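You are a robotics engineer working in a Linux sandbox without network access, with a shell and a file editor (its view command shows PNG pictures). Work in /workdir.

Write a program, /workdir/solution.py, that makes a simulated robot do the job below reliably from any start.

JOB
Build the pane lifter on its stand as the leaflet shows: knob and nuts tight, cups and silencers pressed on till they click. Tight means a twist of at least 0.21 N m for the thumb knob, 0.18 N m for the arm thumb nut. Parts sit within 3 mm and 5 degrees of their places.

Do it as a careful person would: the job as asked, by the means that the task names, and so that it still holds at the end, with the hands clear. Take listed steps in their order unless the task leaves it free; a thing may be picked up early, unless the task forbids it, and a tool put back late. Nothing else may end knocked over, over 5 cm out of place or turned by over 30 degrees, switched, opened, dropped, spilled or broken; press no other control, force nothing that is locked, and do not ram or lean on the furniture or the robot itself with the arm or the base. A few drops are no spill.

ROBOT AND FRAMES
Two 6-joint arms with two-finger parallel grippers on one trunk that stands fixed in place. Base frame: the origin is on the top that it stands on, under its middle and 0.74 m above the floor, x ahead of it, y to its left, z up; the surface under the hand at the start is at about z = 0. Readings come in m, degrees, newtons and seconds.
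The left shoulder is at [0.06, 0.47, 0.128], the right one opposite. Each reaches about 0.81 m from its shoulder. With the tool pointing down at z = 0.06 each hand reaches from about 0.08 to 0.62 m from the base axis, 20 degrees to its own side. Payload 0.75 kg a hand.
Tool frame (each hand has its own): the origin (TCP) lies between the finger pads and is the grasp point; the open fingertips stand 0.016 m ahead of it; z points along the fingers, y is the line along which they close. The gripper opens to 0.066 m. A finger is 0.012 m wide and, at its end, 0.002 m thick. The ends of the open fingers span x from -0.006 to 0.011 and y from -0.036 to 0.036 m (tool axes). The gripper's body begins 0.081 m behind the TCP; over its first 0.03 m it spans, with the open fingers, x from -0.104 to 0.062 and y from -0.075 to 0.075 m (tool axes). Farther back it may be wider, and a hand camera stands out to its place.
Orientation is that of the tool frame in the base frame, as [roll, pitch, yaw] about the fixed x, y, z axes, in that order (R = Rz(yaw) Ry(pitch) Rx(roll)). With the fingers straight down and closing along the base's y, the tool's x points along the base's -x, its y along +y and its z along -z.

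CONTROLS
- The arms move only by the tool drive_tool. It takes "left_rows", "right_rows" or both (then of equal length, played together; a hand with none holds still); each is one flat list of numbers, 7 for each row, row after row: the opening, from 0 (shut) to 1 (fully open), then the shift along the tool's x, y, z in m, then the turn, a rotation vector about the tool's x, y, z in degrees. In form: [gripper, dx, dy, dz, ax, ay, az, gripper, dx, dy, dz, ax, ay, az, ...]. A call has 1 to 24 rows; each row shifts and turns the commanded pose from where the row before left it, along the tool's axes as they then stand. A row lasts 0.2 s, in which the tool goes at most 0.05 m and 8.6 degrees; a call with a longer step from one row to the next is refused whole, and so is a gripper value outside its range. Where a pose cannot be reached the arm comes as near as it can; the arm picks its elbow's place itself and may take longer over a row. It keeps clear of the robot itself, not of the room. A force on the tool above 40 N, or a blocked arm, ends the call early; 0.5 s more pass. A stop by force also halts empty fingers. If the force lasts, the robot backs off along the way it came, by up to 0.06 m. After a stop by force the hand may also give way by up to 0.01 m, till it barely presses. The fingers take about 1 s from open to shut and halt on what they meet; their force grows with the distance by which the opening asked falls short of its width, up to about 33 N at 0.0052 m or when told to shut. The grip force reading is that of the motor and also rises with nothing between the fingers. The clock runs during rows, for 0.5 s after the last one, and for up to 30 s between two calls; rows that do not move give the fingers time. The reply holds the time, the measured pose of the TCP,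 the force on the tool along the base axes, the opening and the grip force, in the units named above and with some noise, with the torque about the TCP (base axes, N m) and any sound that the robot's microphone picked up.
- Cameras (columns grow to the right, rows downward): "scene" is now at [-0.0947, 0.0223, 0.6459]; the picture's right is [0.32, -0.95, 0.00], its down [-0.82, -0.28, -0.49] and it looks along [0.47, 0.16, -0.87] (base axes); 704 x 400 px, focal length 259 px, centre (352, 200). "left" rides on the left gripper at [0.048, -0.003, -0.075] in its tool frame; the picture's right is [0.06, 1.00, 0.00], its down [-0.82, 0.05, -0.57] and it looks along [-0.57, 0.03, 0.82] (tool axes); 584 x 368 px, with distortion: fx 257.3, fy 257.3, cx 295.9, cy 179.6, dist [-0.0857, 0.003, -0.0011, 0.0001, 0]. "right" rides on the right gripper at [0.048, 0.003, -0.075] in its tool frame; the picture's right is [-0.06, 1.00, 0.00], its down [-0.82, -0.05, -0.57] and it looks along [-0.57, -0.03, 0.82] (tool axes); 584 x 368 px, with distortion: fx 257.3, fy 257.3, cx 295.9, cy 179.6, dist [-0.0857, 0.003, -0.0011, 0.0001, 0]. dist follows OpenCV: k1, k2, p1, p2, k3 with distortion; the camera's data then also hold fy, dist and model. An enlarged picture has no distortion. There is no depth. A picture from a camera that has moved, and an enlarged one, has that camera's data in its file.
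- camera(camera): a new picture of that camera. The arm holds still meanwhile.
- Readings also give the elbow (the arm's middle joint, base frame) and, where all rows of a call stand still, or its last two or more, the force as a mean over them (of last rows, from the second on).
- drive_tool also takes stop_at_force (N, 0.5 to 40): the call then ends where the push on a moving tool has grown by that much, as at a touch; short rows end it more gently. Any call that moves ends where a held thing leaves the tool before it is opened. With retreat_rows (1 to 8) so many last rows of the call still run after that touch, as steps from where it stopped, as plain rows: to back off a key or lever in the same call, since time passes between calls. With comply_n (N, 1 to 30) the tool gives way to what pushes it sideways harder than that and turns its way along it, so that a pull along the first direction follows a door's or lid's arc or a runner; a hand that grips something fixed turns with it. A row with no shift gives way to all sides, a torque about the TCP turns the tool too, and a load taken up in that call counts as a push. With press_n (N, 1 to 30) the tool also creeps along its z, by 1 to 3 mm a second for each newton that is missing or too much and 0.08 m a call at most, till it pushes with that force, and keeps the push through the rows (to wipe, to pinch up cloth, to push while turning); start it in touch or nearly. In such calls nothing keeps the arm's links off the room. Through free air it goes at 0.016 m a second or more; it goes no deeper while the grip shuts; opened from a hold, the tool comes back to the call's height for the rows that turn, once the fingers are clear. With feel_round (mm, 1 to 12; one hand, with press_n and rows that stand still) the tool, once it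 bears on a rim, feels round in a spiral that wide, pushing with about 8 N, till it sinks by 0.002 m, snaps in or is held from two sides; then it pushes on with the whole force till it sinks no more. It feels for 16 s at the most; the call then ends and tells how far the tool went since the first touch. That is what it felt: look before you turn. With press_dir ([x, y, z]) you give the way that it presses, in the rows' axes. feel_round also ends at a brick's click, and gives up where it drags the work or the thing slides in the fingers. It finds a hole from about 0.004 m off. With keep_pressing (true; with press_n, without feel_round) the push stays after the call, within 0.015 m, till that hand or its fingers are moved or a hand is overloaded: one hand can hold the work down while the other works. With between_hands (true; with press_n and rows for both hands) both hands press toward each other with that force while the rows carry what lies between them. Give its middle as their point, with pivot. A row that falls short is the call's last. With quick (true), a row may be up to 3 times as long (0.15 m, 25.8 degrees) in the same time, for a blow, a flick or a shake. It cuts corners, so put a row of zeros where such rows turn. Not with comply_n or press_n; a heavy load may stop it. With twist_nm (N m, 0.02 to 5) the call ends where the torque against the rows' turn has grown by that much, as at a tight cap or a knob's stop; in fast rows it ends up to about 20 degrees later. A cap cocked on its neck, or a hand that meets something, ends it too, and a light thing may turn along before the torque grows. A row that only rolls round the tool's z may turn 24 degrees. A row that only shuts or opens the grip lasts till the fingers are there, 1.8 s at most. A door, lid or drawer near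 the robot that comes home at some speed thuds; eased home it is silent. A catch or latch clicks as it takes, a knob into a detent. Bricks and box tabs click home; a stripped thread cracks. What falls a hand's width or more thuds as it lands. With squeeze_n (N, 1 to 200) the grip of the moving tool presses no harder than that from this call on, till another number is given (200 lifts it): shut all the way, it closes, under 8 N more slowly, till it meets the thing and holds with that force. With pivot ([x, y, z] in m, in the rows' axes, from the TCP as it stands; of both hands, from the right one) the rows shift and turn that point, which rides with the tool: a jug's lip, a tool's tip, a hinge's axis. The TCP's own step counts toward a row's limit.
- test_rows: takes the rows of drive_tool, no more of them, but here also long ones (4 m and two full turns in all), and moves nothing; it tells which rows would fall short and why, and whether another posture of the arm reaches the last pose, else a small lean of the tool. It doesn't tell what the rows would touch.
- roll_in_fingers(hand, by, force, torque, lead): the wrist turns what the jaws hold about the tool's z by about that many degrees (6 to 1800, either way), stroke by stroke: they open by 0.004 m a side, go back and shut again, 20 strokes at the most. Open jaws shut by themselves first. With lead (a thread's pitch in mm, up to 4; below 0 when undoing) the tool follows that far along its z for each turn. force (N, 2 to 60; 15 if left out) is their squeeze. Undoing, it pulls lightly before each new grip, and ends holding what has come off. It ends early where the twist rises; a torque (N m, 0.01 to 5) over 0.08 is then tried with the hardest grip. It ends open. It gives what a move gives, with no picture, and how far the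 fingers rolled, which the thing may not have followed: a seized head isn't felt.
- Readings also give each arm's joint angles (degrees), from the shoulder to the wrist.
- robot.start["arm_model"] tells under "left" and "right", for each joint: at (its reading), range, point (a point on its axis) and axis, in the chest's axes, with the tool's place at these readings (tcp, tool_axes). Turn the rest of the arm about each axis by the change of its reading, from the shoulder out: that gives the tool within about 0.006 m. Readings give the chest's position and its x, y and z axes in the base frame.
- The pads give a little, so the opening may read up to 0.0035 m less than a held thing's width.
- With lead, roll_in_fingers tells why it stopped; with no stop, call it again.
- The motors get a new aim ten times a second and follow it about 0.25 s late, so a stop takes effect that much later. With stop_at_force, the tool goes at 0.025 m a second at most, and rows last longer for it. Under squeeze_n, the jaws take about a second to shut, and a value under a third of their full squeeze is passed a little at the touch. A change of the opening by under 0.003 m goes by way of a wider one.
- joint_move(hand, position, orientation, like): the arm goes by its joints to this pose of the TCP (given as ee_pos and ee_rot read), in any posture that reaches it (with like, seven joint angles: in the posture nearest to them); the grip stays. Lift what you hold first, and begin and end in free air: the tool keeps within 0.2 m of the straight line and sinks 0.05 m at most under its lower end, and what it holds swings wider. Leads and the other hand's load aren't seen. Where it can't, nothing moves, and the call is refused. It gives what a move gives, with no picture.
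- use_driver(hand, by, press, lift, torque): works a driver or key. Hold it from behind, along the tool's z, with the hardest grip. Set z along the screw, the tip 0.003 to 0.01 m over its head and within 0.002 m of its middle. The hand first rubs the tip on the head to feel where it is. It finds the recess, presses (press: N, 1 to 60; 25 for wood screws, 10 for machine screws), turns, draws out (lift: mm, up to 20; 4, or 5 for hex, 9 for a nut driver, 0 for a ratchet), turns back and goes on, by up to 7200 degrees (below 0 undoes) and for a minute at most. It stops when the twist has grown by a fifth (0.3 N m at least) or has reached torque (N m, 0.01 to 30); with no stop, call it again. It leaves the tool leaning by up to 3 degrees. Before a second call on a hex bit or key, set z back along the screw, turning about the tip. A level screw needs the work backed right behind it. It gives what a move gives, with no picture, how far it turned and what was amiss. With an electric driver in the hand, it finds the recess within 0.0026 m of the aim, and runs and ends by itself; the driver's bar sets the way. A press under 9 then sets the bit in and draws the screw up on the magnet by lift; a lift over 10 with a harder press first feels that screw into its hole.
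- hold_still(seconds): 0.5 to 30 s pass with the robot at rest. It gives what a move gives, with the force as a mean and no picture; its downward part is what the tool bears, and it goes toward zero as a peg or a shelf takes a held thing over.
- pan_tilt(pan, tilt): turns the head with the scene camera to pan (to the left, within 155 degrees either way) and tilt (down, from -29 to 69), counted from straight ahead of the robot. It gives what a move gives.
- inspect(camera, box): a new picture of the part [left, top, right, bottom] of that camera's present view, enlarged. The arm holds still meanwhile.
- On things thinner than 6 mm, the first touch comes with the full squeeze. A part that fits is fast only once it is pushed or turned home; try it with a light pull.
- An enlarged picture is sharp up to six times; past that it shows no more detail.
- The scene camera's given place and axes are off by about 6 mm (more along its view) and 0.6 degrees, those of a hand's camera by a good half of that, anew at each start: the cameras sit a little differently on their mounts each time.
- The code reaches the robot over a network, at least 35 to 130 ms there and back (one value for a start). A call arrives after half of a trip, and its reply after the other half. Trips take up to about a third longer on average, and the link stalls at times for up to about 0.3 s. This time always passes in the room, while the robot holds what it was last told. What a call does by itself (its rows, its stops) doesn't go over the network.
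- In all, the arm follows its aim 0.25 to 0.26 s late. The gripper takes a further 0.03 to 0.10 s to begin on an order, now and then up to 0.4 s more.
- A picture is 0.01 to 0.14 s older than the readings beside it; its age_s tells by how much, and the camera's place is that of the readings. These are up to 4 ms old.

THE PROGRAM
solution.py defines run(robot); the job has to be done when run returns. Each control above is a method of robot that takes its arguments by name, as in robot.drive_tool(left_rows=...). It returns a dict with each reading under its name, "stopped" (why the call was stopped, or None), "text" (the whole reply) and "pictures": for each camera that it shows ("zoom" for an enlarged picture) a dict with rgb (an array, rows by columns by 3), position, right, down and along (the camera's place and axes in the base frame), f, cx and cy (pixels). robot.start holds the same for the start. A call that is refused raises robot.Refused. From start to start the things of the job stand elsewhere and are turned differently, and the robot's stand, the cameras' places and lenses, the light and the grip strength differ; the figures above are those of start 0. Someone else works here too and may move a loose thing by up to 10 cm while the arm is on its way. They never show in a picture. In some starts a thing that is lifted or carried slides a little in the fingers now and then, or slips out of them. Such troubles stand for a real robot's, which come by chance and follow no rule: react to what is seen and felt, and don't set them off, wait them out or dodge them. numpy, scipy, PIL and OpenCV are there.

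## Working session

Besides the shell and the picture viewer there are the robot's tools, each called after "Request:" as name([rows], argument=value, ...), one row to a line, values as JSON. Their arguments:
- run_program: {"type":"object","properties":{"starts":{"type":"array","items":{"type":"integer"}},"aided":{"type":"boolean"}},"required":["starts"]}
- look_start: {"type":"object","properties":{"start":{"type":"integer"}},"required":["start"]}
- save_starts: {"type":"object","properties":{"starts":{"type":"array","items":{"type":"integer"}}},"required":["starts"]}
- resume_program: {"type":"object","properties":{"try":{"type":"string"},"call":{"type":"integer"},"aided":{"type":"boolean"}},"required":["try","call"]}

Start 0 reads:
time: 0.0
left_ee_pos: [0.3233, 0.1413, 0.2523]
left_ee_rot: [179.3, -0.5, 179.7]
left_ft_force: [0.0, -0.9, -0.4]
left_ft_torque: [-0.04, -0.01, 0.02]
left_gripper_width: 0.0661
left_grasp_force: 0.0
left_joint angles: [51.3, 13.4, 0.0, 67.7, 0.0, 99.7, 51.0]
left_elbow: [0.1395, 0.369, 0.4052]
right_ee_pos: [0.3258, -0.1362, 0.252]
right_ee_rot: [-179.3, -0.5, -179.7]
right_ft_force: [0.6, 0.5, 1.0]
right_ft_torque: [-0.03, 0.02, 0.01]
right_gripper_width: 0.0662
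right_grasp_force: 0.1
right_joint angles: [51.5, 14.7, 0.0, 66.0, 0.0, 100.2, 51.2]
right_elbow: [0.1413, -0.3656, 0.4024]
chest position: [0.0002, -0.0001, 0.1279]
chest axes: [[1.0, 0.0004, 0.0], [-0.0004, 1.0, 0.0], [0.0, 0.0, 1.0]]
head pan, tilt: [18.9, 60.5]
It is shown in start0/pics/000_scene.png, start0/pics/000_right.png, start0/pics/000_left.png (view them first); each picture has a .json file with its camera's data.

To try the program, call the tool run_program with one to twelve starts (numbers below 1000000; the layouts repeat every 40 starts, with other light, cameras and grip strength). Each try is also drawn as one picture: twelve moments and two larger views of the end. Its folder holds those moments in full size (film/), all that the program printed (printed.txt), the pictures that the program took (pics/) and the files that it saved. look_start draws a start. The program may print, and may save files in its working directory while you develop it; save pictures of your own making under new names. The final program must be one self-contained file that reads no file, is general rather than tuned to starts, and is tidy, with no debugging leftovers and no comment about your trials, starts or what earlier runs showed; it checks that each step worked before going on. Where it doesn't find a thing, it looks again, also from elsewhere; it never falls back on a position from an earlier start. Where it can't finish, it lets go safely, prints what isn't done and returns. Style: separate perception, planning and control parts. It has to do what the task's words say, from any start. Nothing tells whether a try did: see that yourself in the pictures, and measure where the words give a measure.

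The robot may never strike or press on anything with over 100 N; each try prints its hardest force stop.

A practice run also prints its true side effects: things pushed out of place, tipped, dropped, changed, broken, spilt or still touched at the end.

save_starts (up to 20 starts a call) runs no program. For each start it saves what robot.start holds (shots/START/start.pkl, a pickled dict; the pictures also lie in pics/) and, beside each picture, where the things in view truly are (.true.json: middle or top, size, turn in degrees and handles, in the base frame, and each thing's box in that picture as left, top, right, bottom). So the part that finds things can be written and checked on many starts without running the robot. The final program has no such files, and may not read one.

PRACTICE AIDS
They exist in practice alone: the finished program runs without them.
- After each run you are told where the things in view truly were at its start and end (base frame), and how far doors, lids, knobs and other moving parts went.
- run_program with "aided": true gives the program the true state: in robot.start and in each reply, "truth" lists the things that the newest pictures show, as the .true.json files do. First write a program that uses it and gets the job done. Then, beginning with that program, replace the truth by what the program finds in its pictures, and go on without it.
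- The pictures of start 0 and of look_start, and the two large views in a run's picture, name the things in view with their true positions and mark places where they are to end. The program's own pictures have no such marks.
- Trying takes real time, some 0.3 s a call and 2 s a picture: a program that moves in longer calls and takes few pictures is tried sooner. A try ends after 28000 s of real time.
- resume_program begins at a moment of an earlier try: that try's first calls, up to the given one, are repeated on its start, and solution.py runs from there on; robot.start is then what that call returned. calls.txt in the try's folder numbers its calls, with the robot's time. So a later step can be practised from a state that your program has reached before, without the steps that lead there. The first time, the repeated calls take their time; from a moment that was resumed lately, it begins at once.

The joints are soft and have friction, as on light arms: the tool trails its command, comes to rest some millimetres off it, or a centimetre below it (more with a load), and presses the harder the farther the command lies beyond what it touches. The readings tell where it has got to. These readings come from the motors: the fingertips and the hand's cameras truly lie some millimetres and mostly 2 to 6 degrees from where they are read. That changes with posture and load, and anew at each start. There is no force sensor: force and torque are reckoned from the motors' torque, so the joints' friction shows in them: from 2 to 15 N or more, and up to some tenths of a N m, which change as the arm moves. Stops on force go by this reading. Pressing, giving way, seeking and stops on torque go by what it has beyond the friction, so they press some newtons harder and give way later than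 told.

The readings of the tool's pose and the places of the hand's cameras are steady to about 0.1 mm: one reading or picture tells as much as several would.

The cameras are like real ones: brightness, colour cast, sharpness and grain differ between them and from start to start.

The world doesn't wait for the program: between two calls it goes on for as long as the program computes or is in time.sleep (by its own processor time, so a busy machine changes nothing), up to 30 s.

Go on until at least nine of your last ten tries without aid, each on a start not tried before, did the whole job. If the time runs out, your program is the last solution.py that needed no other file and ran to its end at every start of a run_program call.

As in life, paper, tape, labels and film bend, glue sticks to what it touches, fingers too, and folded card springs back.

```bash
cd /workdir; ls -laR . | head -60; cat start0/pics/*.json; nproc; free -g; python3 -V; pip list 2>/dev/null
```

```text
.:
total 16
drwxr-xr-x  4 agent agent 4096 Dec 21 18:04 .
drwxr-xr-x 22 root  root  4096 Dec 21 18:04 ..
drwxr-xr-x  2 agent agent 4096 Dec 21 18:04 pics
drwxr-xr-x  3 agent agent 4096 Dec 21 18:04 start0

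./pics:
total 8
drwxr-xr-x 2 agent agent 4096 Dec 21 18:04 .
drwxr-xr-x 4 agent agent 4096 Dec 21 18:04 ..

./start0:
total 12
drwxr-xr-x 3 agent agent 4096 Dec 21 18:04 .
drwxr-xr-x 4 agent agent 4096 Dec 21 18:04 ..
drwxr-xr-x 2 agent agent 4096 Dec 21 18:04 pics

./start0/pics:
total 976
drwxr-xr-x 2 agent agent   4096 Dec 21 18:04 .
drwxr-xr-x 3 agent agent   4096 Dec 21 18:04 ..
-rw-r--r-- 1 agent agent    276 Jan  1  1970 000_left.json
-rw-r--r-- 1 agent agent 289602 Jan  1  1970 000_left.png
-rw-r--r-- 1 agent agent    278 Jan  1  1970 000_right.json
-rw-r--r-- 1 agent agent 283053 Jan  1  1970 000_right.png
-rw-r--r-- 1 agent agent    199 Jan  1  1970 000_scene.json
-rw-r--r-- 1 agent agent 398497 Jan  1  1970 000_scene.png
{"position": [0.2762, 0.1386, 0.3273], "right": [-0.0557, 0.9984, 0.0126], "down": [0.8224, 0.0387, 0.5676], "along": [0.5662, 0.0419, -0.8232], "f": 257.3, "cx": 295.9, "cy": 179.6, "fy": 257.3, "dist": [-0.0857, 0.003, -0.0011, 0.0001, 0], "model": "radial", "age_s": 0.103}{"position": [0.2776, -0.1328, 0.3265], "right": [0.0548, 0.9984, -0.0132], "down": [0.8226, -0.0377, 0.5674], "along": [0.566, -0.0419, -0.8233], "f": 257.3, "cx": 295.9, "cy": 179.6, "fy": 257.3, "dist": [-0.0857, 0.003, -0.0011, 0.0001, 0], "model": "radial", "age_s": 0.133}{"position": [-0.0947, 0.0223, 0.6459], "right": [0.3238, -0.9461, 0.0], "down": [-0.8235, -0.2818, -0.4923], "along": [0.4658, 0.1594, -0.8704], "f": 259.0, "cx": 352.0, "cy": 200.0, "age_s": 0.106}2
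               total        used        free      shared  buff/cache   available
Mem:               3           0           3           0           0           3
Swap:              0           0           0
Python 3.13.15
```

View /workdir/start0/pics/000_scene.png

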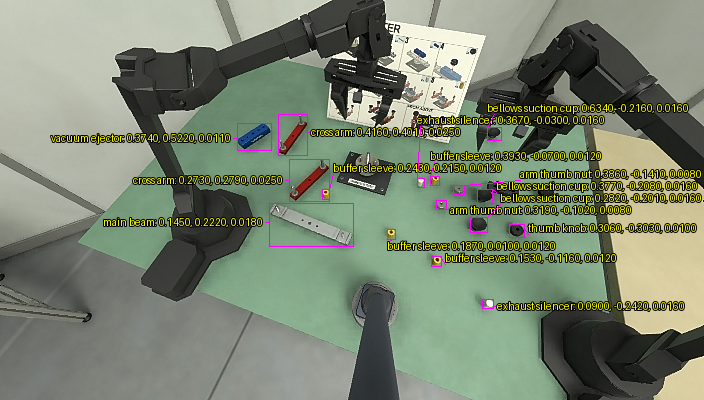

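View /workdir/start0/pics/000_right.png

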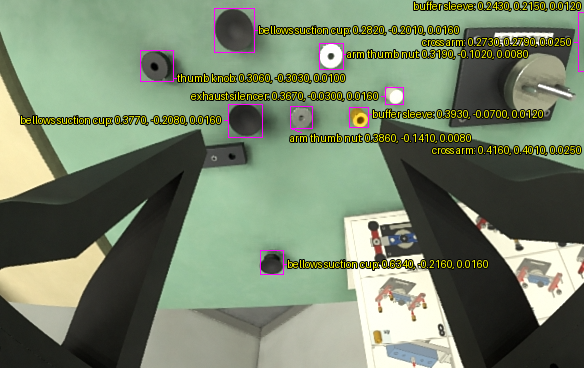

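View /workdir/start0/pics/000_left.png

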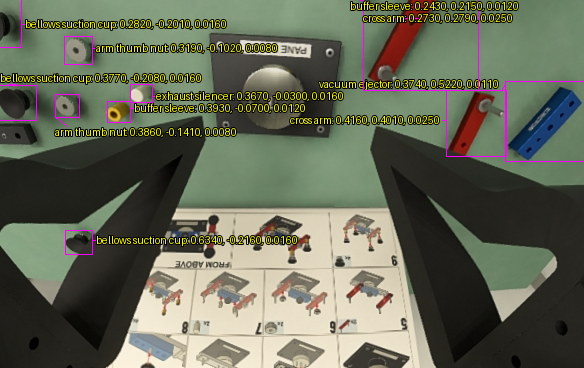

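Request:
save_starts(starts=[0,1,2,3,4,5,6,7,8,9,10,11,12,13,14,15,16,17,18,19])

```text
shots/0: start.pkl, pics/000_scene.true.json, pics/000_right.true.json, pics/000_left.true.json
shots/1: start.pkl, pics/000_scene.true.json, pics/000_right.true.json, pics/000_left.true.json
shots/2: start.pkl, pics/000_scene.true.json, pics/000_right.true.json, pics/000_left.true.json
shots/3: start.pkl, pics/000_scene.true.json, pics/000_right.true.json, pics/000_left.true.json
shots/4: start.pkl, pics/000_scene.true.json, pics/000_right.true.json, pics/000_left.true.json
shots/5: start.pkl, pics/000_scene.true.json, pics/000_right.true.json, pics/000_left.true.json
shots/6: start.pkl, pics/000_scene.true.json, pics/000_right.true.json, pics/000_left.true.json
shots/7: start.pkl, pics/000_scene.true.json, pics/000_right.true.json, pics/000_left.true.json
shots/8: start.pkl, pics/000_scene.true.json, pics/000_right.true.json, pics/000_left.true.json
shots/9: start.pkl, pics/000_scene.true.json, pics/000_right.true.json, pics/000_left.true.json
shots/10: start.pkl, pics/000_scene.true.json, pics/000_right.true.json, pics/000_left.true.json
shots/11: start.pkl, pics/000_scene.true.json, pics/000_right.true.json, pics/000_left.true.json
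shots/12: start.pkl, pics/000_scene.true.json, pics/000_right.true.json, pics/000_left.true.json
shots/13: start.pkl, pics/000_scene.true.json, pics/000_right.true.json, pics/000_left.true.json
shots/14: start.pkl, pics/000_scene.true.json, pics/000_right.true.json, pics/000_left.true.json
shots/15: start.pkl, pics/000_scene.true.json, pics/000_right.true.json, pics/000_left.true.json
shots/16: start.pkl, pics/000_scene.true.json, pics/000_right.true.json, pics/000_left.true.json
shots/17: start.pkl, pics/000_scene.true.json, pics/000_right.true.json, pics/000_left.true.json
shots/18: start.pkl, pics/000_scene.true.json, pics/000_right.true.json, pics/000_left.true.json
shots/19: start.pkl, pics/000_scene.true.json, pics/000_right.true.json, pics/000_left.true.json
```

Request:
look_start(start=1)

```text
time: 0.0
left_ee_pos: [0.3958, 0.471, 0.2477]
left_ee_rot: [-180.0, -0.7, -179.9]
left_ft_force: [0.4, -0.5, 0.3]
left_ft_torque: [-0.02, -0.02, -0.02]
left_gripper_width: 0.0661
left_grasp_force: 0.0
left_joint angles: [-0.2, -3.9, 0.0, 90.8, 0.0, 93.9, -0.1]
left_elbow: [0.0983, 0.4698, 0.4324]
right_ee_pos: [0.3949, -0.353, 0.2525]
right_ee_rot: [-179.6, -0.8, -179.9]
right_ft_force: [0.8, 0.1, -1.1]
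right_ft_torque: [0.02, -0.04, -0.01]
right_gripper_width: 0.0659
right_grasp_force: 0.1
right_joint angles: [19.3, -0.2, 0.0, 85.6, -0.1, 95.5, 19.2]
right_elbow: [0.1169, -0.4522, 0.4262]
chest position: [-0.0001, 0.0001, 0.128]
chest axes: [[1.0, 0.0, 0.0], [0.0, 1.0, 0.0], [0.0, 0.0, 1.0]]
head pan, tilt: [7.5, 67.0]
pictures: runs/002_start1/pics/000_scene.png, runs/002_start1/pics/000_right.png, runs/002_start1/pics/000_left.png
```

```bash
cd /workdir; cat shots/0/pics/000_scene.true.json; echo; python3 -c "
import pickle
d=pickle.load(open('shots/0/start.pkl','rb'))
for k,v in d.items():
    if k!='pictures': print(k,':',v)
for k,v in d['pictures'].items(): print(k,{a:(b if a!='rgb' else b.shape) for a,b in v.items()})
import numpy,scipy,cv2,PIL
print(numpy.__version__,scipy.__version__,cv2.__version__,PIL.__version__)
"; which gcc g++ cc; ls /usr/local/lib/python3.13/site-packages
```

```text
{"time_s": 0.0, "things": [{"name": "main beam", "centre": [0.145, 0.222, 0.018], "size": [0.236, 0.032, 0.036], "yaw": 86.0, "tilt": 0, "foot_top_z": [0.0, 0.036], "box": [269, 203, 353, 246]}, {"name": "vacuum ejector", "centre": [0.374, 0.522, 0.011], "size": [0.106, 0.032, 0.022], "yaw": 156.0, "tilt": 0, "foot_top_z": [0.0, 0.022], "box": [237, 123, 271, 150]}, {"name": "cross arm", "centre": [0.273, 0.279, 0.025], "size": [0.024, 0.146, 0.05], "yaw": 71.0, "tilt": 0, "foot_top_z": [0.0, 0.05], "box": [289, 159, 329, 201]}, {"name": "buffer sleeve", "centre": [0.243, 0.215, 0.012], "size": [0.018, 0.017, 0.024], "yaw": -53.0, "tilt": 0, "foot_top_z": [0.0, 0.024], "box": [322, 189, 329, 199]}, {"name": "buffer sleeve", "centre": [0.187, 0.01, 0.012], "size": [0.018, 0.017, 0.024], "yaw": -57.0, "tilt": 0, "foot_top_z": [0.0, 0.024], "box": [387, 229, 395, 239]}, {"name":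 "cross arm", "centre": [0.416, 0.401, 0.025], "size": [0.024, 0.146, 0.05], "yaw": -94.0, "tilt": 0, "foot_top_z": [0.0, 0.05], "box": [278, 114, 307, 155]}, {"name": "buffer sleeve", "centre": [0.153, -0.116, 0.012], "size": [0.018, 0.017, 0.024], "yaw": -128.0, "tilt": 0, "foot_top_z": [0.0, 0.024], "box": [431, 256, 441, 266]}, {"name": "buffer sleeve", "centre": [0.393, -0.07, 0.012], "size": [0.018, 0.017, 0.024], "yaw": 33.0, "tilt": 0, "foot_top_z": [0.0, 0.024], "box": [430, 176, 439, 185]}, {"name": "thumb knob", "centre": [0.306, -0.303, 0.01], "size": [0.032, 0.03, 0.019], "yaw": -143.0, "tilt": 0, "foot_top_z": [0.0, 0.019], "box": [509, 224, 524, 237]}, {"name": "arm thumb nut", "centre": [0.319, -0.102, 0.008], "size": [0.026, 0.025, 0.016], "yaw": -72.0, "tilt": 0, "foot_top_z": [0.0, 0.016], "box": [436, 200, 446, 209]}, {"name": "exhaust silencer", "centre": [0.09, -0.242, 0.016], "size": [0.016, 0.016, 0.031], "yaw": 66.0, "tilt": 0, "foot_top_z": [0.0, 0.031], "box": [482, 299, 493, 308]}, {"name": "bellows suction cup", "centre": [0.282, -0.201, 0.016], "size": [0.04, 0.04, 0.031], "yaw": 81.0, "tilt": 0, "foot_top_z": [0.0, 0.031], "box": [470, 217, 487, 232]}, {"name": "bellows suction cup", "centre": [0.377, -0.208, 0.016], "size": [0.04, 0.04, 0.031], "yaw": -33.0, "tilt": 0, "foot_top_z": [0.0, 0.031], "box": [477, 189, 492, 203]}, {"name": "arm thumb nut", "centre": [0.386, -0.141, 0.008], "size": [0.026, 0.025, 0.016], "yaw": 142.0, "tilt": 0, "foot_top_z": [0.0, 0.016], "box": [453, 185, 464, 194]}, {"name": "exhaust silencer", "centre": [0.367, -0.03, 0.016], "size": [0.016, 0.016, 0.031], "yaw": -77.0, "tilt": 0, "foot_top_z": [0.0, 0.031], "box": [417, 178, 424, 187]}, {"name": "bellows suction cup", "centre": [0.634, -0.216, 0.016], "size":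 [0.04, 0.04, 0.031], "yaw": -55.0, "tilt": 0, "foot_top_z": [0.0, 0.031], "box": [487, 127, 501, 140]}]}
stopped : None
text : time: 0.0
left_ee_pos: [0.3233, 0.1413, 0.2523]
left_ee_rot: [179.3, -0.5, 179.7]
left_ft_force: [0.0, -0.9, -0.4]
left_ft_torque: [-0.04, -0.01, 0.02]
left_gripper_width: 0.0661
left_grasp_force: 0.0
left_joint angles: [51.3, 13.4, 0.0, 67.7, 0.0, 99.7, 51.0]
left_elbow: [0.1395, 0.369, 0.4052]
right_ee_pos: [0.3258, -0.1362, 0.252]
right_ee_rot: [-179.3, -0.5, -179.7]
right_ft_force: [0.6, 0.5, 1.0]
right_ft_torque: [-0.03, 0.02, 0.01]
right_gripper_width: 0.0662
right_grasp_force: 0.1
right_joint angles: [51.5, 14.7, 0.0, 66.0, 0.0, 100.2, 51.2]
right_elbow: [0.1413, -0.3656, 0.4024]
chest position: [0.0002, -0.0001, 0.1279]
chest axes: [[1.0, 0.0004, 0.0], [-0.0004, 1.0, 0.0], [0.0, 0.0, 1.0]]
head pan, tilt: [18.9, 60.5]
time : 0.0
left_ee_pos : [0.3233, 0.1413, 0.2523]
left_ee_rot : [179.3, -0.5, 179.7]
left_ft_force : [0.0, -0.9, -0.4]
left_ft_torque : [-0.04, -0.01, 0.02]
left_gripper_width : 0.0661
left_grasp_force : 0.0
left_joint angles : [51.3, 13.4, 0.0, 67.7, 0.0, 99.7, 51.0]
left_elbow : [0.1395, 0.369, 0.4052]
right_ee_pos : [0.3258, -0.1362, 0.252]
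right_ee_rot : [-179.3, -0.5, -179.7]
right_ft_force : [0.6, 0.5, 1.0]
right_ft_torque : [-0.03, 0.02, 0.01]
right_gripper_width : 0.0662
right_grasp_force : 0.1
right_joint angles : [51.5, 14.7, 0.0, 66.0, 0.0, 100.2, 51.2]
right_elbow : [0.1413, -0.3656, 0.4024]
chest position : [0.0002, -0.0001, 0.1279]
chest axes : [[1.0, 0.0004, 0.0], [-0.0004, 1.0, 0.0], [0.0, 0.0, 1.0]]
head pan, tilt : [18.9, 60.5]
arm_model : {'left': {'at': [51.33, 13.45, 0.0, 67.73, 0.01, 99.72, 51.0], 'range': [[-175.0, 175.0], [-104.0, 70.0], [0.0, 0.0], [2.0, 178.0], [-175.0, 175.0], [-105.0, 126.0], [-175.0, 175.0]], 'point': [[0.06, 0.47, -0.048], [0.06, 0.47, 0.0], [0.06, 0.47, 0.0], [0.1398, 0.3703, 0.278], [0.2633, 0.216, 0.3086], [0.325, 0.1389, 0.324], [0.324, 0.1401, 0.2192]], 'axis': [[0.0, 0.0, -1.0], [0.7807, 0.6249, 0.0], [0.0, 0.0, 0.0], [0.7807, 0.6249, 0.0], [-0.6175, 0.7715, -0.1534], [0.7808, 0.6248, -0.0002], [0.0099, -0.012, 0.9999]], 'slides': [False, False, False, False, False, False, False], 'tcp': [0.3231, 0.1413, 0.1243], 'tool_axes': [[-0.9999, 0.0049, 0.0092], [0.005, 0.9999, 0.012], [-0.0091, 0.012, -0.9999]]}, 'right': {'at': [51.49, 14.69, 0.0, 66.02, 0.01, 100.22, 51.2], 'range': [[-175.0, 175.0], [-104.0, 70.0], [0.0, 0.0], [2.0, 178.0], [-175.0, 175.0], [-105.0, 126.0], [-175.0, 175.0]], 'point': [[0.06, -0.47, -0.048], [0.06, -0.47, 0.0], [0.06, -0.47, 0.0], [0.1432, -0.3654, 0.2751], [0.2661, -0.211, 0.3074], [0.3276, -0.1337, 0.3236], [0.3265, -0.135, 0.2189]], 'axis': [[0.0, 0.0, 1.0], [-0.7825, 0.6226, 0.0], [0.0, 0.0, 0.0], [-0.7825, 0.6226, 0.0], [0.6145, 0.7722, 0.1615], [-0.7825, 0.6226, 0.0002], [-0.0101, -0.0125, -0.9999]], 'slides': [False, False, False, False, False, False, False], 'tcp': [0.3256, -0.1362, 0.1239], 'tool_axes': [[-0.9999, -0.0042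, 0.0094], [-0.0043, 0.9999, -0.0124], [-0.0093, -0.0125, -0.9999]]}}
scene {'position': array([-0.0947,  0.0223,  0.6459]), 'right': array([ 0.3238, -0.9461,  0.    ]), 'down': array([-0.8235, -0.2818, -0.4923]), 'along': array([ 0.4658,  0.1594, -0.8704]), 'f': 259.0, 'cx': 352.0, 'cy': 200.0, 'age_s': 0.106, 'rgb': (400, 704, 3)}
right {'position': array([ 0.2776, -0.1328,  0.3265]), 'right': array([ 0.0548,  0.9984, -0.0132]), 'down': array([ 0.8226, -0.0377,  0.5674]), 'along': array([ 0.566 , -0.0419, -0.8233]), 'f': 257.3, 'cx': 295.9, 'cy': 179.6, 'fy': 257.3, 'dist': array([-0.0857,  0.003 , -0.0011,  0.0001,  0.    ]), 'model': 'radial', 'age_s': 0.133, 'rgb': (368, 584, 3)}
left {'position': array([0.2762, 0.1386, 0.3273]), 'right': array([-0.0557,  0.9984,  0.0126]), 'down': array([0.8224, 0.0387, 0.5676]), 'along': array([ 0.5662,  0.0419, -0.8232]), 'f': 257.3, 'cx': 295.9, 'cy': 179.6, 'fy': 257.3, 'dist': array([-0.0857,  0.003 , -0.0011,  0.0001,  0.    ]), 'model': 'radial', 'age_s': 0.103, 'rgb': (368, 584, 3)}
2.3.5 1.16.1 4.12.0 12.3.0which: no gcc in (/usr/local/sbin:/usr/local/bin:/usr/sbin:/usr/bin:/sbin:/bin)
which: no g++ in (/usr/local/sbin:/usr/local/bin:/usr/sbin:/usr/bin:/sbin:/bin)
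which: no cc in (/usr/local/sbin:/usr/local/bin:/usr/sbin:/usr/bin:/sbin:/bin)
```

View /workdir/runs/002_start1/pics/000_scene.png

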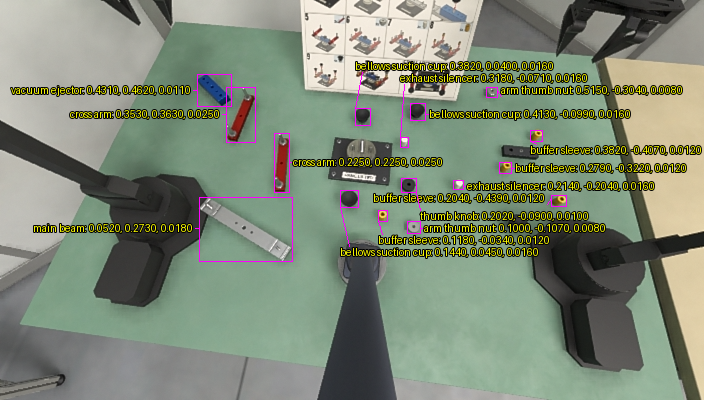

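```bash
cd /workdir; cat > solution.py <<'EOF'
import numpy as np
def run(robot):
    r = robot.pan_tilt(pan=3, tilt=40)
    print(r['text'])
    r = robot.camera(camera='scene')
    print(r['text'])
    r = robot.inspect(camera='scene', box=[250,60,460,260])
    print(r['text'])
    print({k:(v if k!='rgb' else v.shape) for k,v in r['pictures']['zoom'].items()})
EOF
```

```text
(no output)
```

Request:
run_program(starts=[1])

```text
start 1: the program ran to its end; ended at 2 s after 3 calls; force stops 0; side effects: none; picture: runs/003_start1/film.png
truly, at the start (base frame, m): main beam middle [0.052, 0.273, 0.018], turned -113.0 degrees; vacuum ejector middle [0.431, 0.462, 0.011], turned 52.0 degrees; cross arm middle [0.225, 0.225, 0.025], turned 98.0 degrees; buffer sleeve middle [0.279, -0.322, 0.012], turned 124.0 degrees; buffer sleeve middle [0.118, -0.034, 0.012], turned 125.0 degrees; cross arm middle [0.353, 0.363, 0.025], turned -94.0 degrees; buffer sleeve middle [0.204, -0.439, 0.012], turned 6.0 degrees; buffer sleeve middle [0.382, -0.407, 0.012], turned -171.0 degrees; thumb knob middle [0.202, -0.09, 0.01], turned 177.0 degrees; arm thumb nut middle [0.515, -0.304, 0.008], turned -133.0 degrees; exhaust silencer middle [0.318, -0.071, 0.016], turned 79.0 degrees; bellows suction cup middle [0.144, 0.045, 0.016], turned 131.0 degrees; bellows suction cup middle [0.382, 0.04, 0.016], turned 131.0 degrees; arm thumb nut middle [0.1, -0.107, 0.008], turned -178.0 degrees; exhaust silencer middle [0.214, -0.204, 0.016], turned 110.0 degrees; bellows suction cup middle [0.413, -0.099, 0.016], turned -44.0 degrees
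truly, at the end (base frame, m): main beam middle [0.052, 0.273, 0.018], turned -113.0 degrees; vacuum ejector middle [0.431, 0.462, 0.011], turned 52.0 degrees; cross arm middle [0.225, 0.225, 0.025], turned 98.0 degrees; buffer sleeve middle [0.279, -0.322, 0.012], turned 124.0 degrees; buffer sleeve middle [0.118, -0.034, 0.012], turned 125.0 degrees; cross arm middle [0.353, 0.363, 0.025], turned -94.0 degrees; buffer sleeve middle [0.204, -0.439, 0.012], turned 6.0 degrees; buffer sleeve middle [0.382, -0.407, 0.012], turned -171.0 degrees; thumb knob middle [0.202, -0.09, 0.01], turned 177.0 degrees; arm thumb nut middle [0.515, -0.304, 0.008], turned -133.0 degrees; exhaust silencer middle [0.318, -0.071, 0.016], turned 79.0 degrees; bellows suction cup middle [0.144, 0.045, 0.016], turned 131.0 degrees; bellows suction cup middle [0.382, 0.04, 0.016], turned 131.0 degrees; arm thumb nut middle [0.1, -0.107, 0.008], turned -178.0 degrees; exhaust silencer middle [0.214, -0.204, 0.016], turned 110.0 degrees; bellows suction cup middle [0.413, -0.099, 0.016], turned -44.0 degrees
time: 1.4
left_ee_pos: [0.3958, 0.4712, 0.2477]
left_ee_rot: [-180.0, -0.7, -179.9]
left_ft_force: [3.2, 0.6, 2.8]
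left_ft_torque: [-0.11, 0.13, -0.04]
left_gripper_width: 0.0661
left_grasp_force: 0.0
left_joint angles: [-0.2, -3.9, 0.0, 90.9, 0.0, 93.9, -0.1]
left_elbow: [0.0983, 0.4698, 0.4324]
right_ee_pos: [0.3951, -0.3535, 0.2525]
right_ee_rot: [-179.5, -0.7, -179.9]
right_ft_force: [0.3, -0.7, -1.6]
right_ft_torque: [0.16, -0.09, 0.02]
right_gripper_width: 0.0659
right_grasp_force: 0.1
right_joint angles: [19.3, -0.2, 0.0, 85.6, -0.2, 95.5, 19.2]
right_elbow: [0.1169, -0.4522, 0.4262]
chest position: [-0.0001, 0.0001, 0.128]
chest axes: [[1.0, 0.0, 0.0], [0.0, 1.0, 0.0], [0.0, 0.0, 1.0]]
head pan, tilt: [3.0, 40.1]
taken
2.00 times; it has an f, cx and cy of its own
{'position': array([-0.0706,  0.0047,  0.6744]), 'right': array([ 0.0526, -0.9986,  0.    ]), 'down': array([-0.6427, -0.0339, -0.7653]), 'along': array([ 0.7643,  0.0403, -0.6436]), 'f': 573.7, 'cx': 346.0, 'cy': 280.0, 'age_s': 0.019, 'rgb': (400, 704, 3)}
```

```bash
cd /workdir; ls -R runs/003_start1; cat runs/003_start1/calls.txt
```

```text
runs/003_start1:
calls.txt
film
film.png
pics
printed.txt
solution.py

runs/003_start1/film:
00_0s.png
01_0s.png
02_0s.png
03_2s.png
04_2s.png
05_2s.png
06_2s.png
07_2s.png
08_2s.png
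09_2s.png
10_2s.png
11_2s.png

runs/003_start1/pics:
000_left.json
000_left.png
000_right.json
000_right.png
000_scene.json
000_scene.png
002_scene.json
002_scene.png
003_zoom.json
003_zoom.png
1 1.4 s pan_tilt
2 1.5 s camera
3 1.7 s inspect
```

View /workdir/runs/003_start1/pics/003_zoom.png

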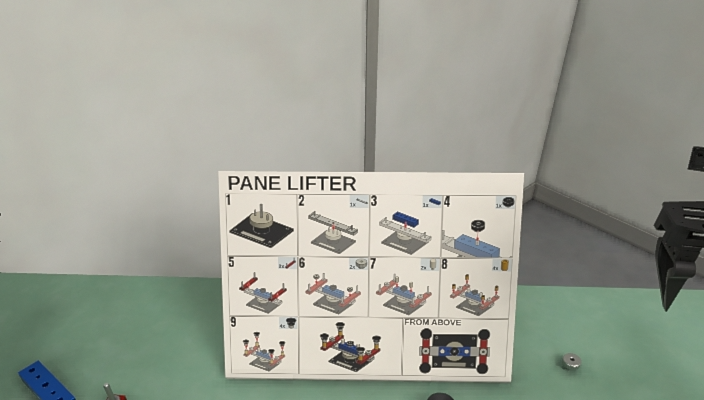

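View /workdir/runs/003_start1/film.png

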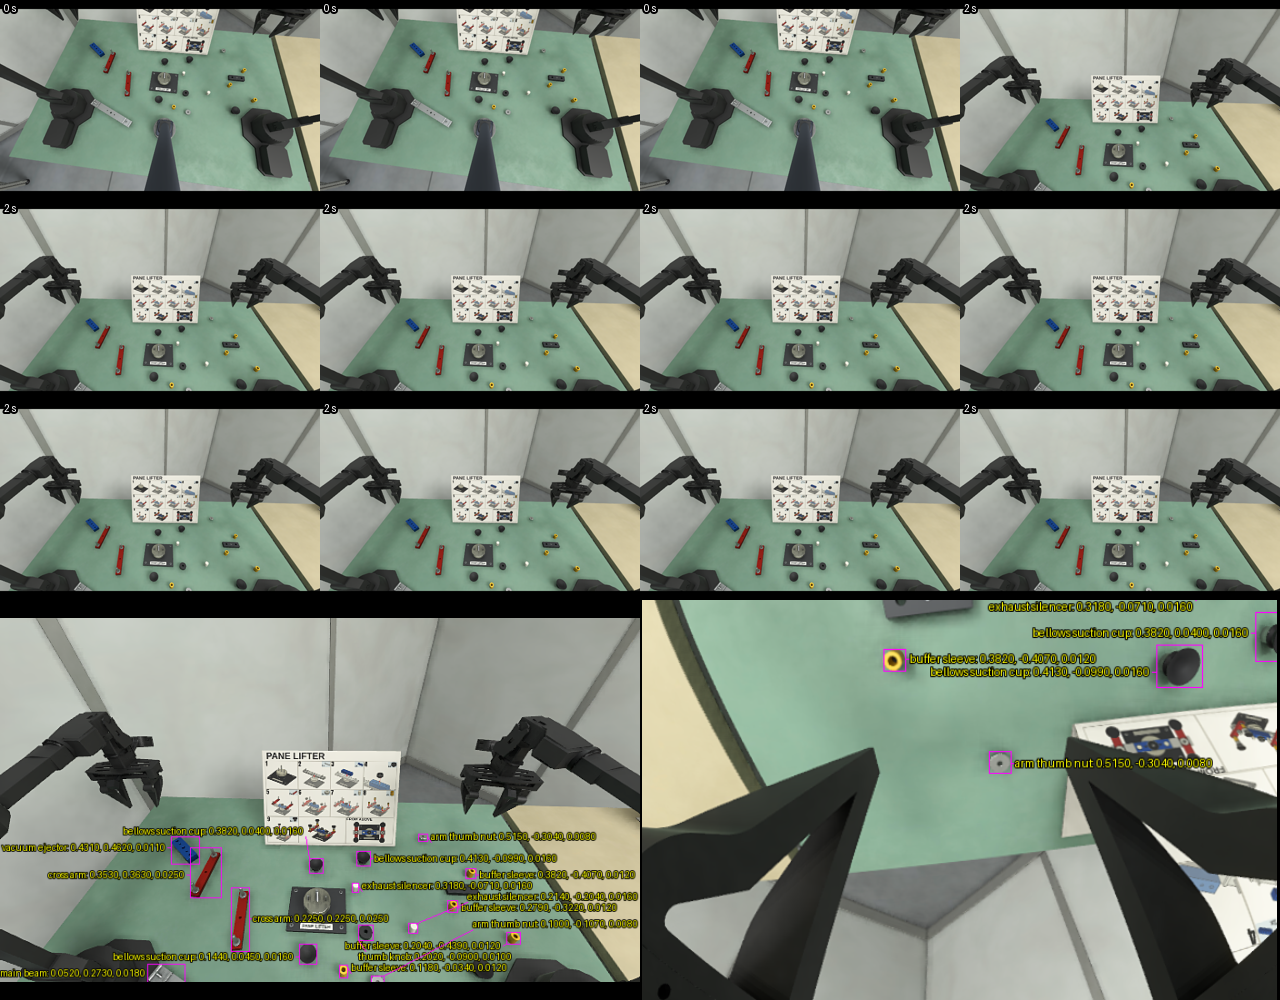

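```bash
cd /workdir; cat > solution.py <<'EOF'
import numpy as np
def run(robot):
    r = robot.pan_tilt(pan=0, tilt=48)
    r = robot.camera(camera='scene')
    p=r['pictures']['scene']
    def proj(X):
        d=np.array(X)-p['position']
        z=d@p['along']
        return p['cx']+p['f']*(d@p['right'])/z, p['cy']+p['f']*(d@p['down'])/z
    for X in [(0.52,0.05,0.2),(0.52,-0.1,0.2),(0.5,0.05,0.09),(0.5,-0.1,0.09),(0.28,0.02,0.02),(0.225,0.225,0.02),(0.431,0.462,0.01),(0.052,0.273,0.02),(0.32,-0.35,0.0),(0.17,-0.03,0.0),(0.38,-0.03,0.0)]:
        u,v=proj(X)
        r = robot.inspect(camera='scene', box=[int(u-58),int(v-33),int(u+58),int(v+33)])
        print(r['text'])
EOF
```

```text
(no output)
```

Request:
run_program(starts=[1])

```text
start 1: the program crashed; ended at 3 s after 10 calls; force stops 0; side effects: none; picture: runs/004_start1/film.png
truly, at the start (base frame, m): main beam middle [0.052, 0.273, 0.018], turned -113.0 degrees; vacuum ejector middle [0.431, 0.462, 0.011], turned 52.0 degrees; cross arm middle [0.225, 0.225, 0.025], turned 98.0 degrees; buffer sleeve middle [0.279, -0.322, 0.012], turned 124.0 degrees; buffer sleeve middle [0.118, -0.034, 0.012], turned 125.0 degrees; cross arm middle [0.353, 0.363, 0.025], turned -94.0 degrees; buffer sleeve middle [0.204, -0.439, 0.012], turned 6.0 degrees; buffer sleeve middle [0.382, -0.407, 0.012], turned -171.0 degrees; thumb knob middle [0.202, -0.09, 0.01], turned 177.0 degrees; arm thumb nut middle [0.515, -0.304, 0.008], turned -133.0 degrees; exhaust silencer middle [0.318, -0.071, 0.016], turned 79.0 degrees; bellows suction cup middle [0.144, 0.045, 0.016], turned 131.0 degrees; bellows suction cup middle [0.382, 0.04, 0.016], turned 131.0 degrees; arm thumb nut middle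 [0.1, -0.107, 0.008], turned -178.0 degrees; exhaust silencer middle [0.214, -0.204, 0.016], turned 110.0 degrees; bellows suction cup middle [0.413, -0.099, 0.016], turned -44.0 degrees
truly, at the end (base frame, m): main beam middle [0.052, 0.273, 0.018], turned -113.0 degrees; vacuum ejector middle [0.431, 0.462, 0.011], turned 52.0 degrees; cross arm middle [0.225, 0.225, 0.025], turned 98.0 degrees; buffer sleeve middle [0.279, -0.322, 0.012], turned 124.0 degrees; buffer sleeve middle [0.118, -0.034, 0.012], turned 125.0 degrees; cross arm middle [0.353, 0.363, 0.025], turned -94.0 degrees; buffer sleeve middle [0.204, -0.439, 0.012], turned 6.0 degrees; buffer sleeve middle [0.382, -0.407, 0.012], turned -171.0 degrees; thumb knob middle [0.202, -0.09, 0.01], turned 177.0 degrees; arm thumb nut middle [0.515, -0.304, 0.008], turned -133.0 degrees; exhaust silencer middle [0.318, -0.071, 0.016], turned 79.0 degrees; bellows suction cup middle [0.144, 0.045, 0.016], turned 131.0 degrees; bellows suction cup middle [0.382, 0.04, 0.016], turned 131.0 degrees; arm thumb nut middle [0.1, -0.107, 0.008], turned -178.0 degrees; exhaust silencer middle [0.214, -0.204, 0.016], turned 110.0 degrees; bellows suction cup middle [0.413, -0.099, 0.016], turned -44.0 degrees
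6.06 times; it has an f, cx and cy of its own
6.06 times; it has an f, cx and cy of its own
6.06 times; it has an f, cx and cy of its own
6.06 times; it has an f, cx and cy of its own
6.06 times; it has an f, cx and cy of its own
6.06 times; it has an f, cx and cy of its own
6.06 times; it has an f, cx and cy of its own
Traceback (most recent call last):
  File "solution.py", line 12, in run
    r = robot.inspect(camera='scene', box=[int(u-58),int(v-33),int(u+58),int(v+33)])
Refused: 402 is not a number from 0 to 400
```

```bash
cd /workdir; ls runs/004_start1/pics; python3 -c "
from PIL import Image
import glob
fs=sorted(glob.glob('runs/004_start1/pics/*zoom.png'))
ims=[Image.open(f) for f in fs]
W=Image.new('RGB',(1408,800))
for i in range(4): W.paste(ims[i],((i%2)*704,(i//2)*400))
W.save('pics/a.png')
W=Image.new('RGB',(1408,800))
for i in range(4,7): W.paste(ims[i],((i%2)*704,((i-4)//2)*400))
W.save('pics/b.png')
"
```

```text
000_left.json
000_left.png
000_right.json
000_right.png
000_scene.json
000_scene.png
002_scene.json
002_scene.png
003_zoom.json
003_zoom.png
004_zoom.json
004_zoom.png
005_zoom.json
005_zoom.png
006_zoom.json
006_zoom.png
007_zoom.json
007_zoom.png
008_zoom.json
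008_zoom.png
009_zoom.json
009_zoom.png
```

View /workdir/pics/a.png

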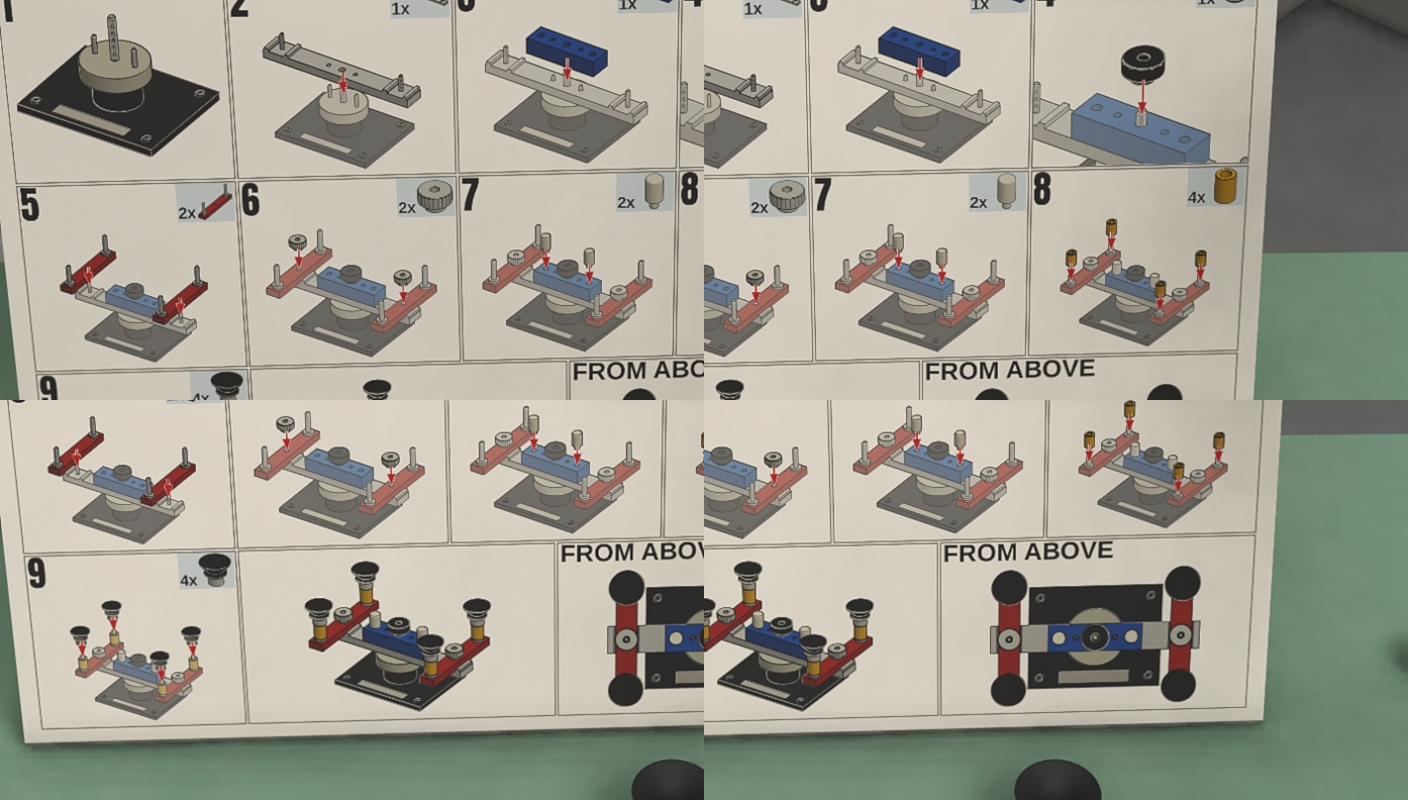

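View /workdir/pics/b.png

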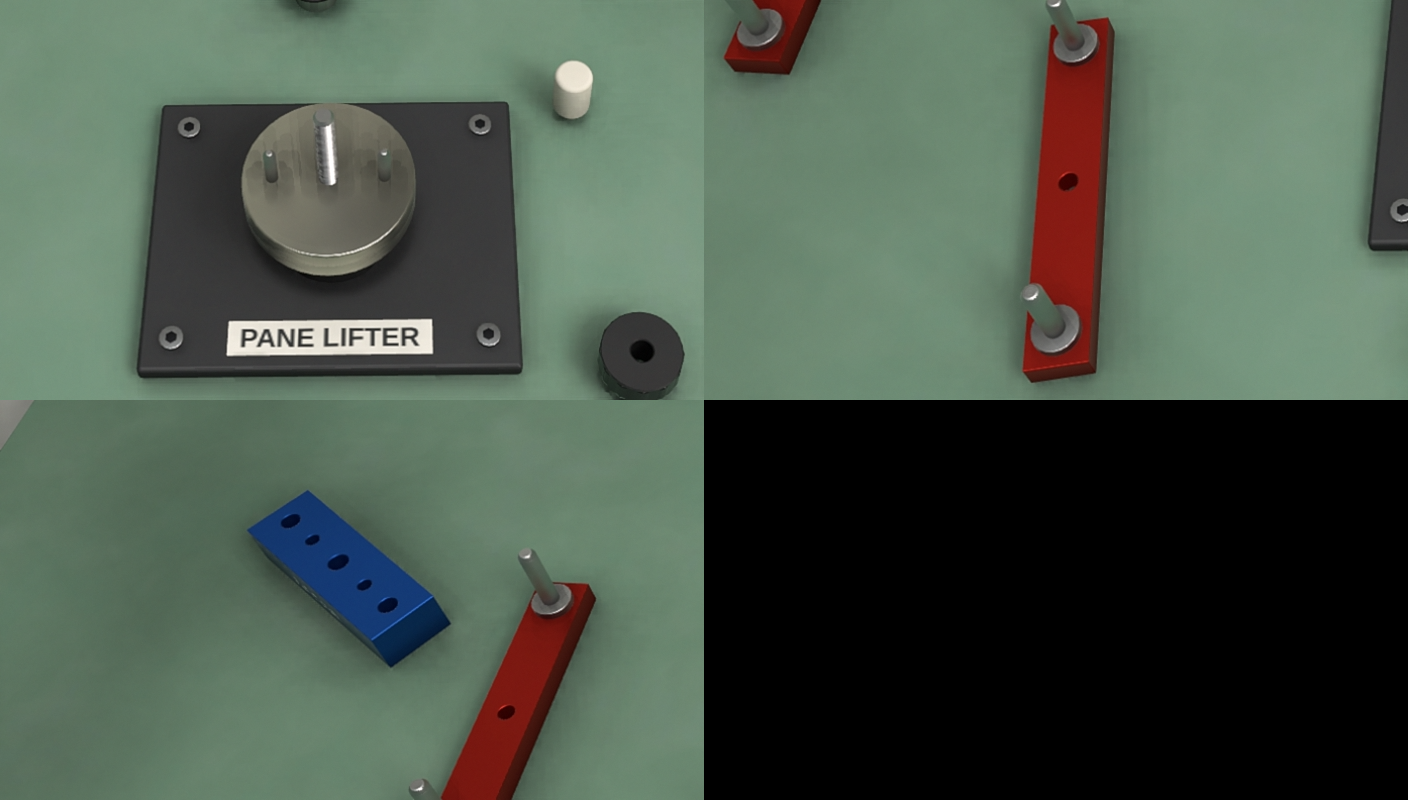

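```bash
cd /workdir; python3 -c "
import json,collections
for s in range(20):
    allt={}
    for c in ['scene','left','right']:
        d=json.load(open(f'shots/{s}/pics/000_{c}.true.json'))
        for t in d['things']: allt[(t['name'],tuple(t['centre']))]=t
    print(s,dict(collections.Counter(k[0].split()[-1] for k in allt)), set(t['tilt'] for t in allt.values()))
    if s<1:
        for k,t in allt.items(): print(t)
sizes=collections.defaultdict(set)
for s in range(20):
    d=json.load(open(f'shots/{s}/pics/000_scene.true.json'))
    for t in d['things']: sizes[t['name']].add(tuple(t['size']))
for k,v in sizes.items(): print(k,sorted(v))
"
python3 -c "
from PIL import Image
for k in range(3):
    W=Image.new('RGB',(1408,1200))
    for i in range(6): W.paste(Image.open(f'/workdir/shots/{k*6+i+2}/pics/000_scene.png'),((i%2)*704,(i//2)*400))
    W.save(f'/workdir/pics/s{k}.png')
"
```

```text
0 {'beam': 1, 'ejector': 1, 'arm': 2, 'sleeve': 4, 'knob': 1, 'nut': 2, 'silencer': 2, 'cup': 3} {0}
{'name': 'main beam', 'centre': [0.145, 0.222, 0.018], 'size': [0.236, 0.032, 0.036], 'yaw': 86.0, 'tilt': 0, 'foot_top_z': [0.0, 0.036]}
{'name': 'vacuum ejector', 'centre': [0.374, 0.522, 0.011], 'size': [0.106, 0.032, 0.022], 'yaw': 156.0, 'tilt': 0, 'foot_top_z': [0.0, 0.022]}
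{'name': 'cross arm', 'centre': [0.273, 0.279, 0.025], 'size': [0.024, 0.146, 0.05], 'yaw': 71.0, 'tilt': 0, 'foot_top_z': [0.0, 0.05], 'box': [578, 12, 614, 71]}
{'name': 'buffer sleeve', 'centre': [0.243, 0.215, 0.012], 'size': [0.018, 0.017, 0.024], 'yaw': -53.0, 'tilt': 0, 'foot_top_z': [0.0, 0.024], 'box': [578, -19, 597, -4]}
{'name': 'buffer sleeve', 'centre': [0.187, 0.01, 0.012], 'size': [0.018, 0.017, 0.024], 'yaw': -57.0, 'tilt': 0, 'foot_top_z': [0.0, 0.024]}
{'name': 'cross arm', 'centre': [0.416, 0.401, 0.025], 'size': [0.024, 0.146, 0.05], 'yaw': -94.0, 'tilt': 0, 'foot_top_z': [0.0, 0.05], 'box': [617, 147, 621, 156]}
{'name': 'buffer sleeve', 'centre': [0.153, -0.116, 0.012], 'size': [0.018, 0.017, 0.024], 'yaw': -128.0, 'tilt': 0, 'foot_top_z': [0.0, 0.024]}
{'name': 'buffer sleeve', 'centre': [0.393, -0.07, 0.012], 'size': [0.018, 0.017, 0.024], 'yaw': 33.0, 'tilt': 0, 'foot_top_z': [0.0, 0.024], 'box': [349, 107, 368, 127]}
{'name': 'thumb knob', 'centre': [0.306, -0.303, 0.01], 'size': [0.032, 0.03, 0.019], 'yaw': -143.0, 'tilt': 0, 'foot_top_z': [0.0, 0.019], 'box': [140, 50, 173, 81]}
{'name': 'arm thumb nut', 'centre': [0.319, -0.102, 0.008], 'size': [0.026, 0.025, 0.016], 'yaw': -72.0, 'tilt': 0, 'foot_top_z': [0.0, 0.016], 'box': [319, 43, 343, 69]}
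{'name': 'exhaust silencer', 'centre': [0.09, -0.242, 0.016], 'size': [0.016, 0.016, 0.031], 'yaw': 66.0, 'tilt': 0, 'foot_top_z': [0.0, 0.031]}
{'name': 'bellows suction cup', 'centre': [0.282, -0.201, 0.016], 'size': [0.04, 0.04, 0.031], 'yaw': 81.0, 'tilt': 0, 'foot_top_z': [0.0, 0.031], 'box': [214, 8, 254, 52]}
{'name': 'bellows suction cup', 'centre': [0.377, -0.208, 0.016], 'size': [0.04, 0.04, 0.031], 'yaw': -33.0, 'tilt': 0, 'foot_top_z': [0.0, 0.031], 'box': [228, 104, 262, 137]}
{'name': 'arm thumb nut', 'centre': [0.386, -0.141, 0.008], 'size': [0.026, 0.025, 0.016], 'yaw': 142.0, 'tilt': 0, 'foot_top_z': [0.0, 0.016], 'box': [290, 106, 312, 128]}
{'name': 'exhaust silencer', 'centre': [0.367, -0.03, 0.016], 'size': [0.016, 0.016, 0.031], 'yaw': -77.0, 'tilt': 0, 'foot_top_z': [0.0, 0.031], 'box': [385, 87, 403, 104]}
{'name': 'bellows suction cup', 'centre': [0.634, -0.216, 0.016], 'size': [0.04, 0.04, 0.031], 'yaw': -55.0, 'tilt': 0, 'foot_top_z': [0.0, 0.031], 'box': [260, 250, 283, 274]}
1 {'beam': 1, 'ejector': 1, 'arm': 2, 'sleeve': 4, 'knob': 1, 'nut': 2, 'silencer': 2, 'cup': 3} {0}
2 {'beam': 1, 'ejector': 1, 'arm': 2, 'sleeve': 4, 'knob': 1, 'nut': 2, 'silencer': 2, 'cup': 3} {0}
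3 {'beam': 1, 'ejector': 1, 'arm': 2, 'sleeve': 4, 'knob': 1, 'nut': 2, 'silencer': 2, 'cup': 3} {0}
4 {'beam': 1, 'ejector': 1, 'arm': 2, 'sleeve': 4, 'knob': 1, 'nut': 2, 'silencer': 2, 'cup': 3} {0}
5 {'beam': 1, 'ejector': 1, 'arm': 2, 'sleeve': 4, 'knob': 1, 'nut': 2, 'silencer': 2, 'cup': 3} {0}
6 {'beam': 1, 'ejector': 1, 'arm': 2, 'sleeve': 4, 'knob': 1, 'nut': 2, 'silencer': 2, 'cup': 3} {0, 7}
7 {'beam': 1, 'ejector': 1, 'arm': 2, 'sleeve': 4, 'knob': 1, 'nut': 2, 'silencer': 2, 'cup': 3} {0}
8 {'beam': 1, 'ejector': 1, 'arm': 2, 'sleeve': 4, 'knob': 1, 'nut': 2, 'silencer': 2, 'cup': 3} {0, 90}
9 {'beam': 1, 'ejector': 1, 'arm': 2, 'sleeve': 4, 'knob': 1, 'nut': 2, 'silencer': 2, 'cup': 3} {0}
10 {'beam': 1, 'ejector': 1, 'arm': 2, 'sleeve': 4, 'knob': 1, 'nut': 2, 'silencer': 2, 'cup': 3} {0}
11 {'beam': 1, 'ejector': 1, 'arm': 2, 'sleeve': 4, 'knob': 1, 'nut': 2, 'silencer': 2, 'cup': 3} {0}
12 {'beam': 1, 'ejector': 1, 'arm': 2, 'sleeve': 4, 'knob': 1, 'nut': 2, 'silencer': 2, 'cup': 3} {0}
13 {'beam': 1, 'ejector': 1, 'arm': 2, 'sleeve': 4, 'knob': 1, 'nut': 2, 'silencer': 2, 'cup': 3} {0}
14 {'beam': 1, 'ejector': 1, 'arm': 2, 'sleeve': 4, 'knob': 1, 'nut': 2, 'silencer': 2, 'cup': 3} {0}
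15 {'beam': 1, 'ejector': 1, 'arm': 2, 'sleeve': 4, 'knob': 1, 'nut': 2, 'silencer': 2, 'cup': 3} {0}
16 {'beam': 1, 'ejector': 1, 'arm': 2, 'sleeve': 4, 'knob': 1, 'nut': 2, 'silencer': 2, 'cup': 3} {0}
17 {'beam': 1, 'ejector': 1, 'arm': 2, 'sleeve': 4, 'knob': 1, 'nut': 2, 'silencer': 2, 'cup': 3} {0}
18 {'beam': 1, 'ejector': 1, 'arm': 2, 'sleeve': 4, 'knob': 1, 'nut': 2, 'silencer': 2, 'cup': 3} {0}
19 {'beam': 1, 'ejector': 1, 'arm': 2, 'sleeve': 4, 'knob': 1, 'nut': 2, 'silencer': 2, 'cup': 3} {0}
main beam [(0.236, 0.032, 0.036)]
vacuum ejector [(0.106, 0.032, 0.022)]
cross arm [(0.024, 0.146, 0.05)]
buffer sleeve [(0.018, 0.017, 0.024)]
thumb knob [(0.032, 0.03, 0.019)]
arm thumb nut [(0.026, 0.025, 0.016)]
exhaust silencer [(0.016, 0.016, 0.031)]
bellows suction cup [(0.04, 0.04, 0.031)]
```

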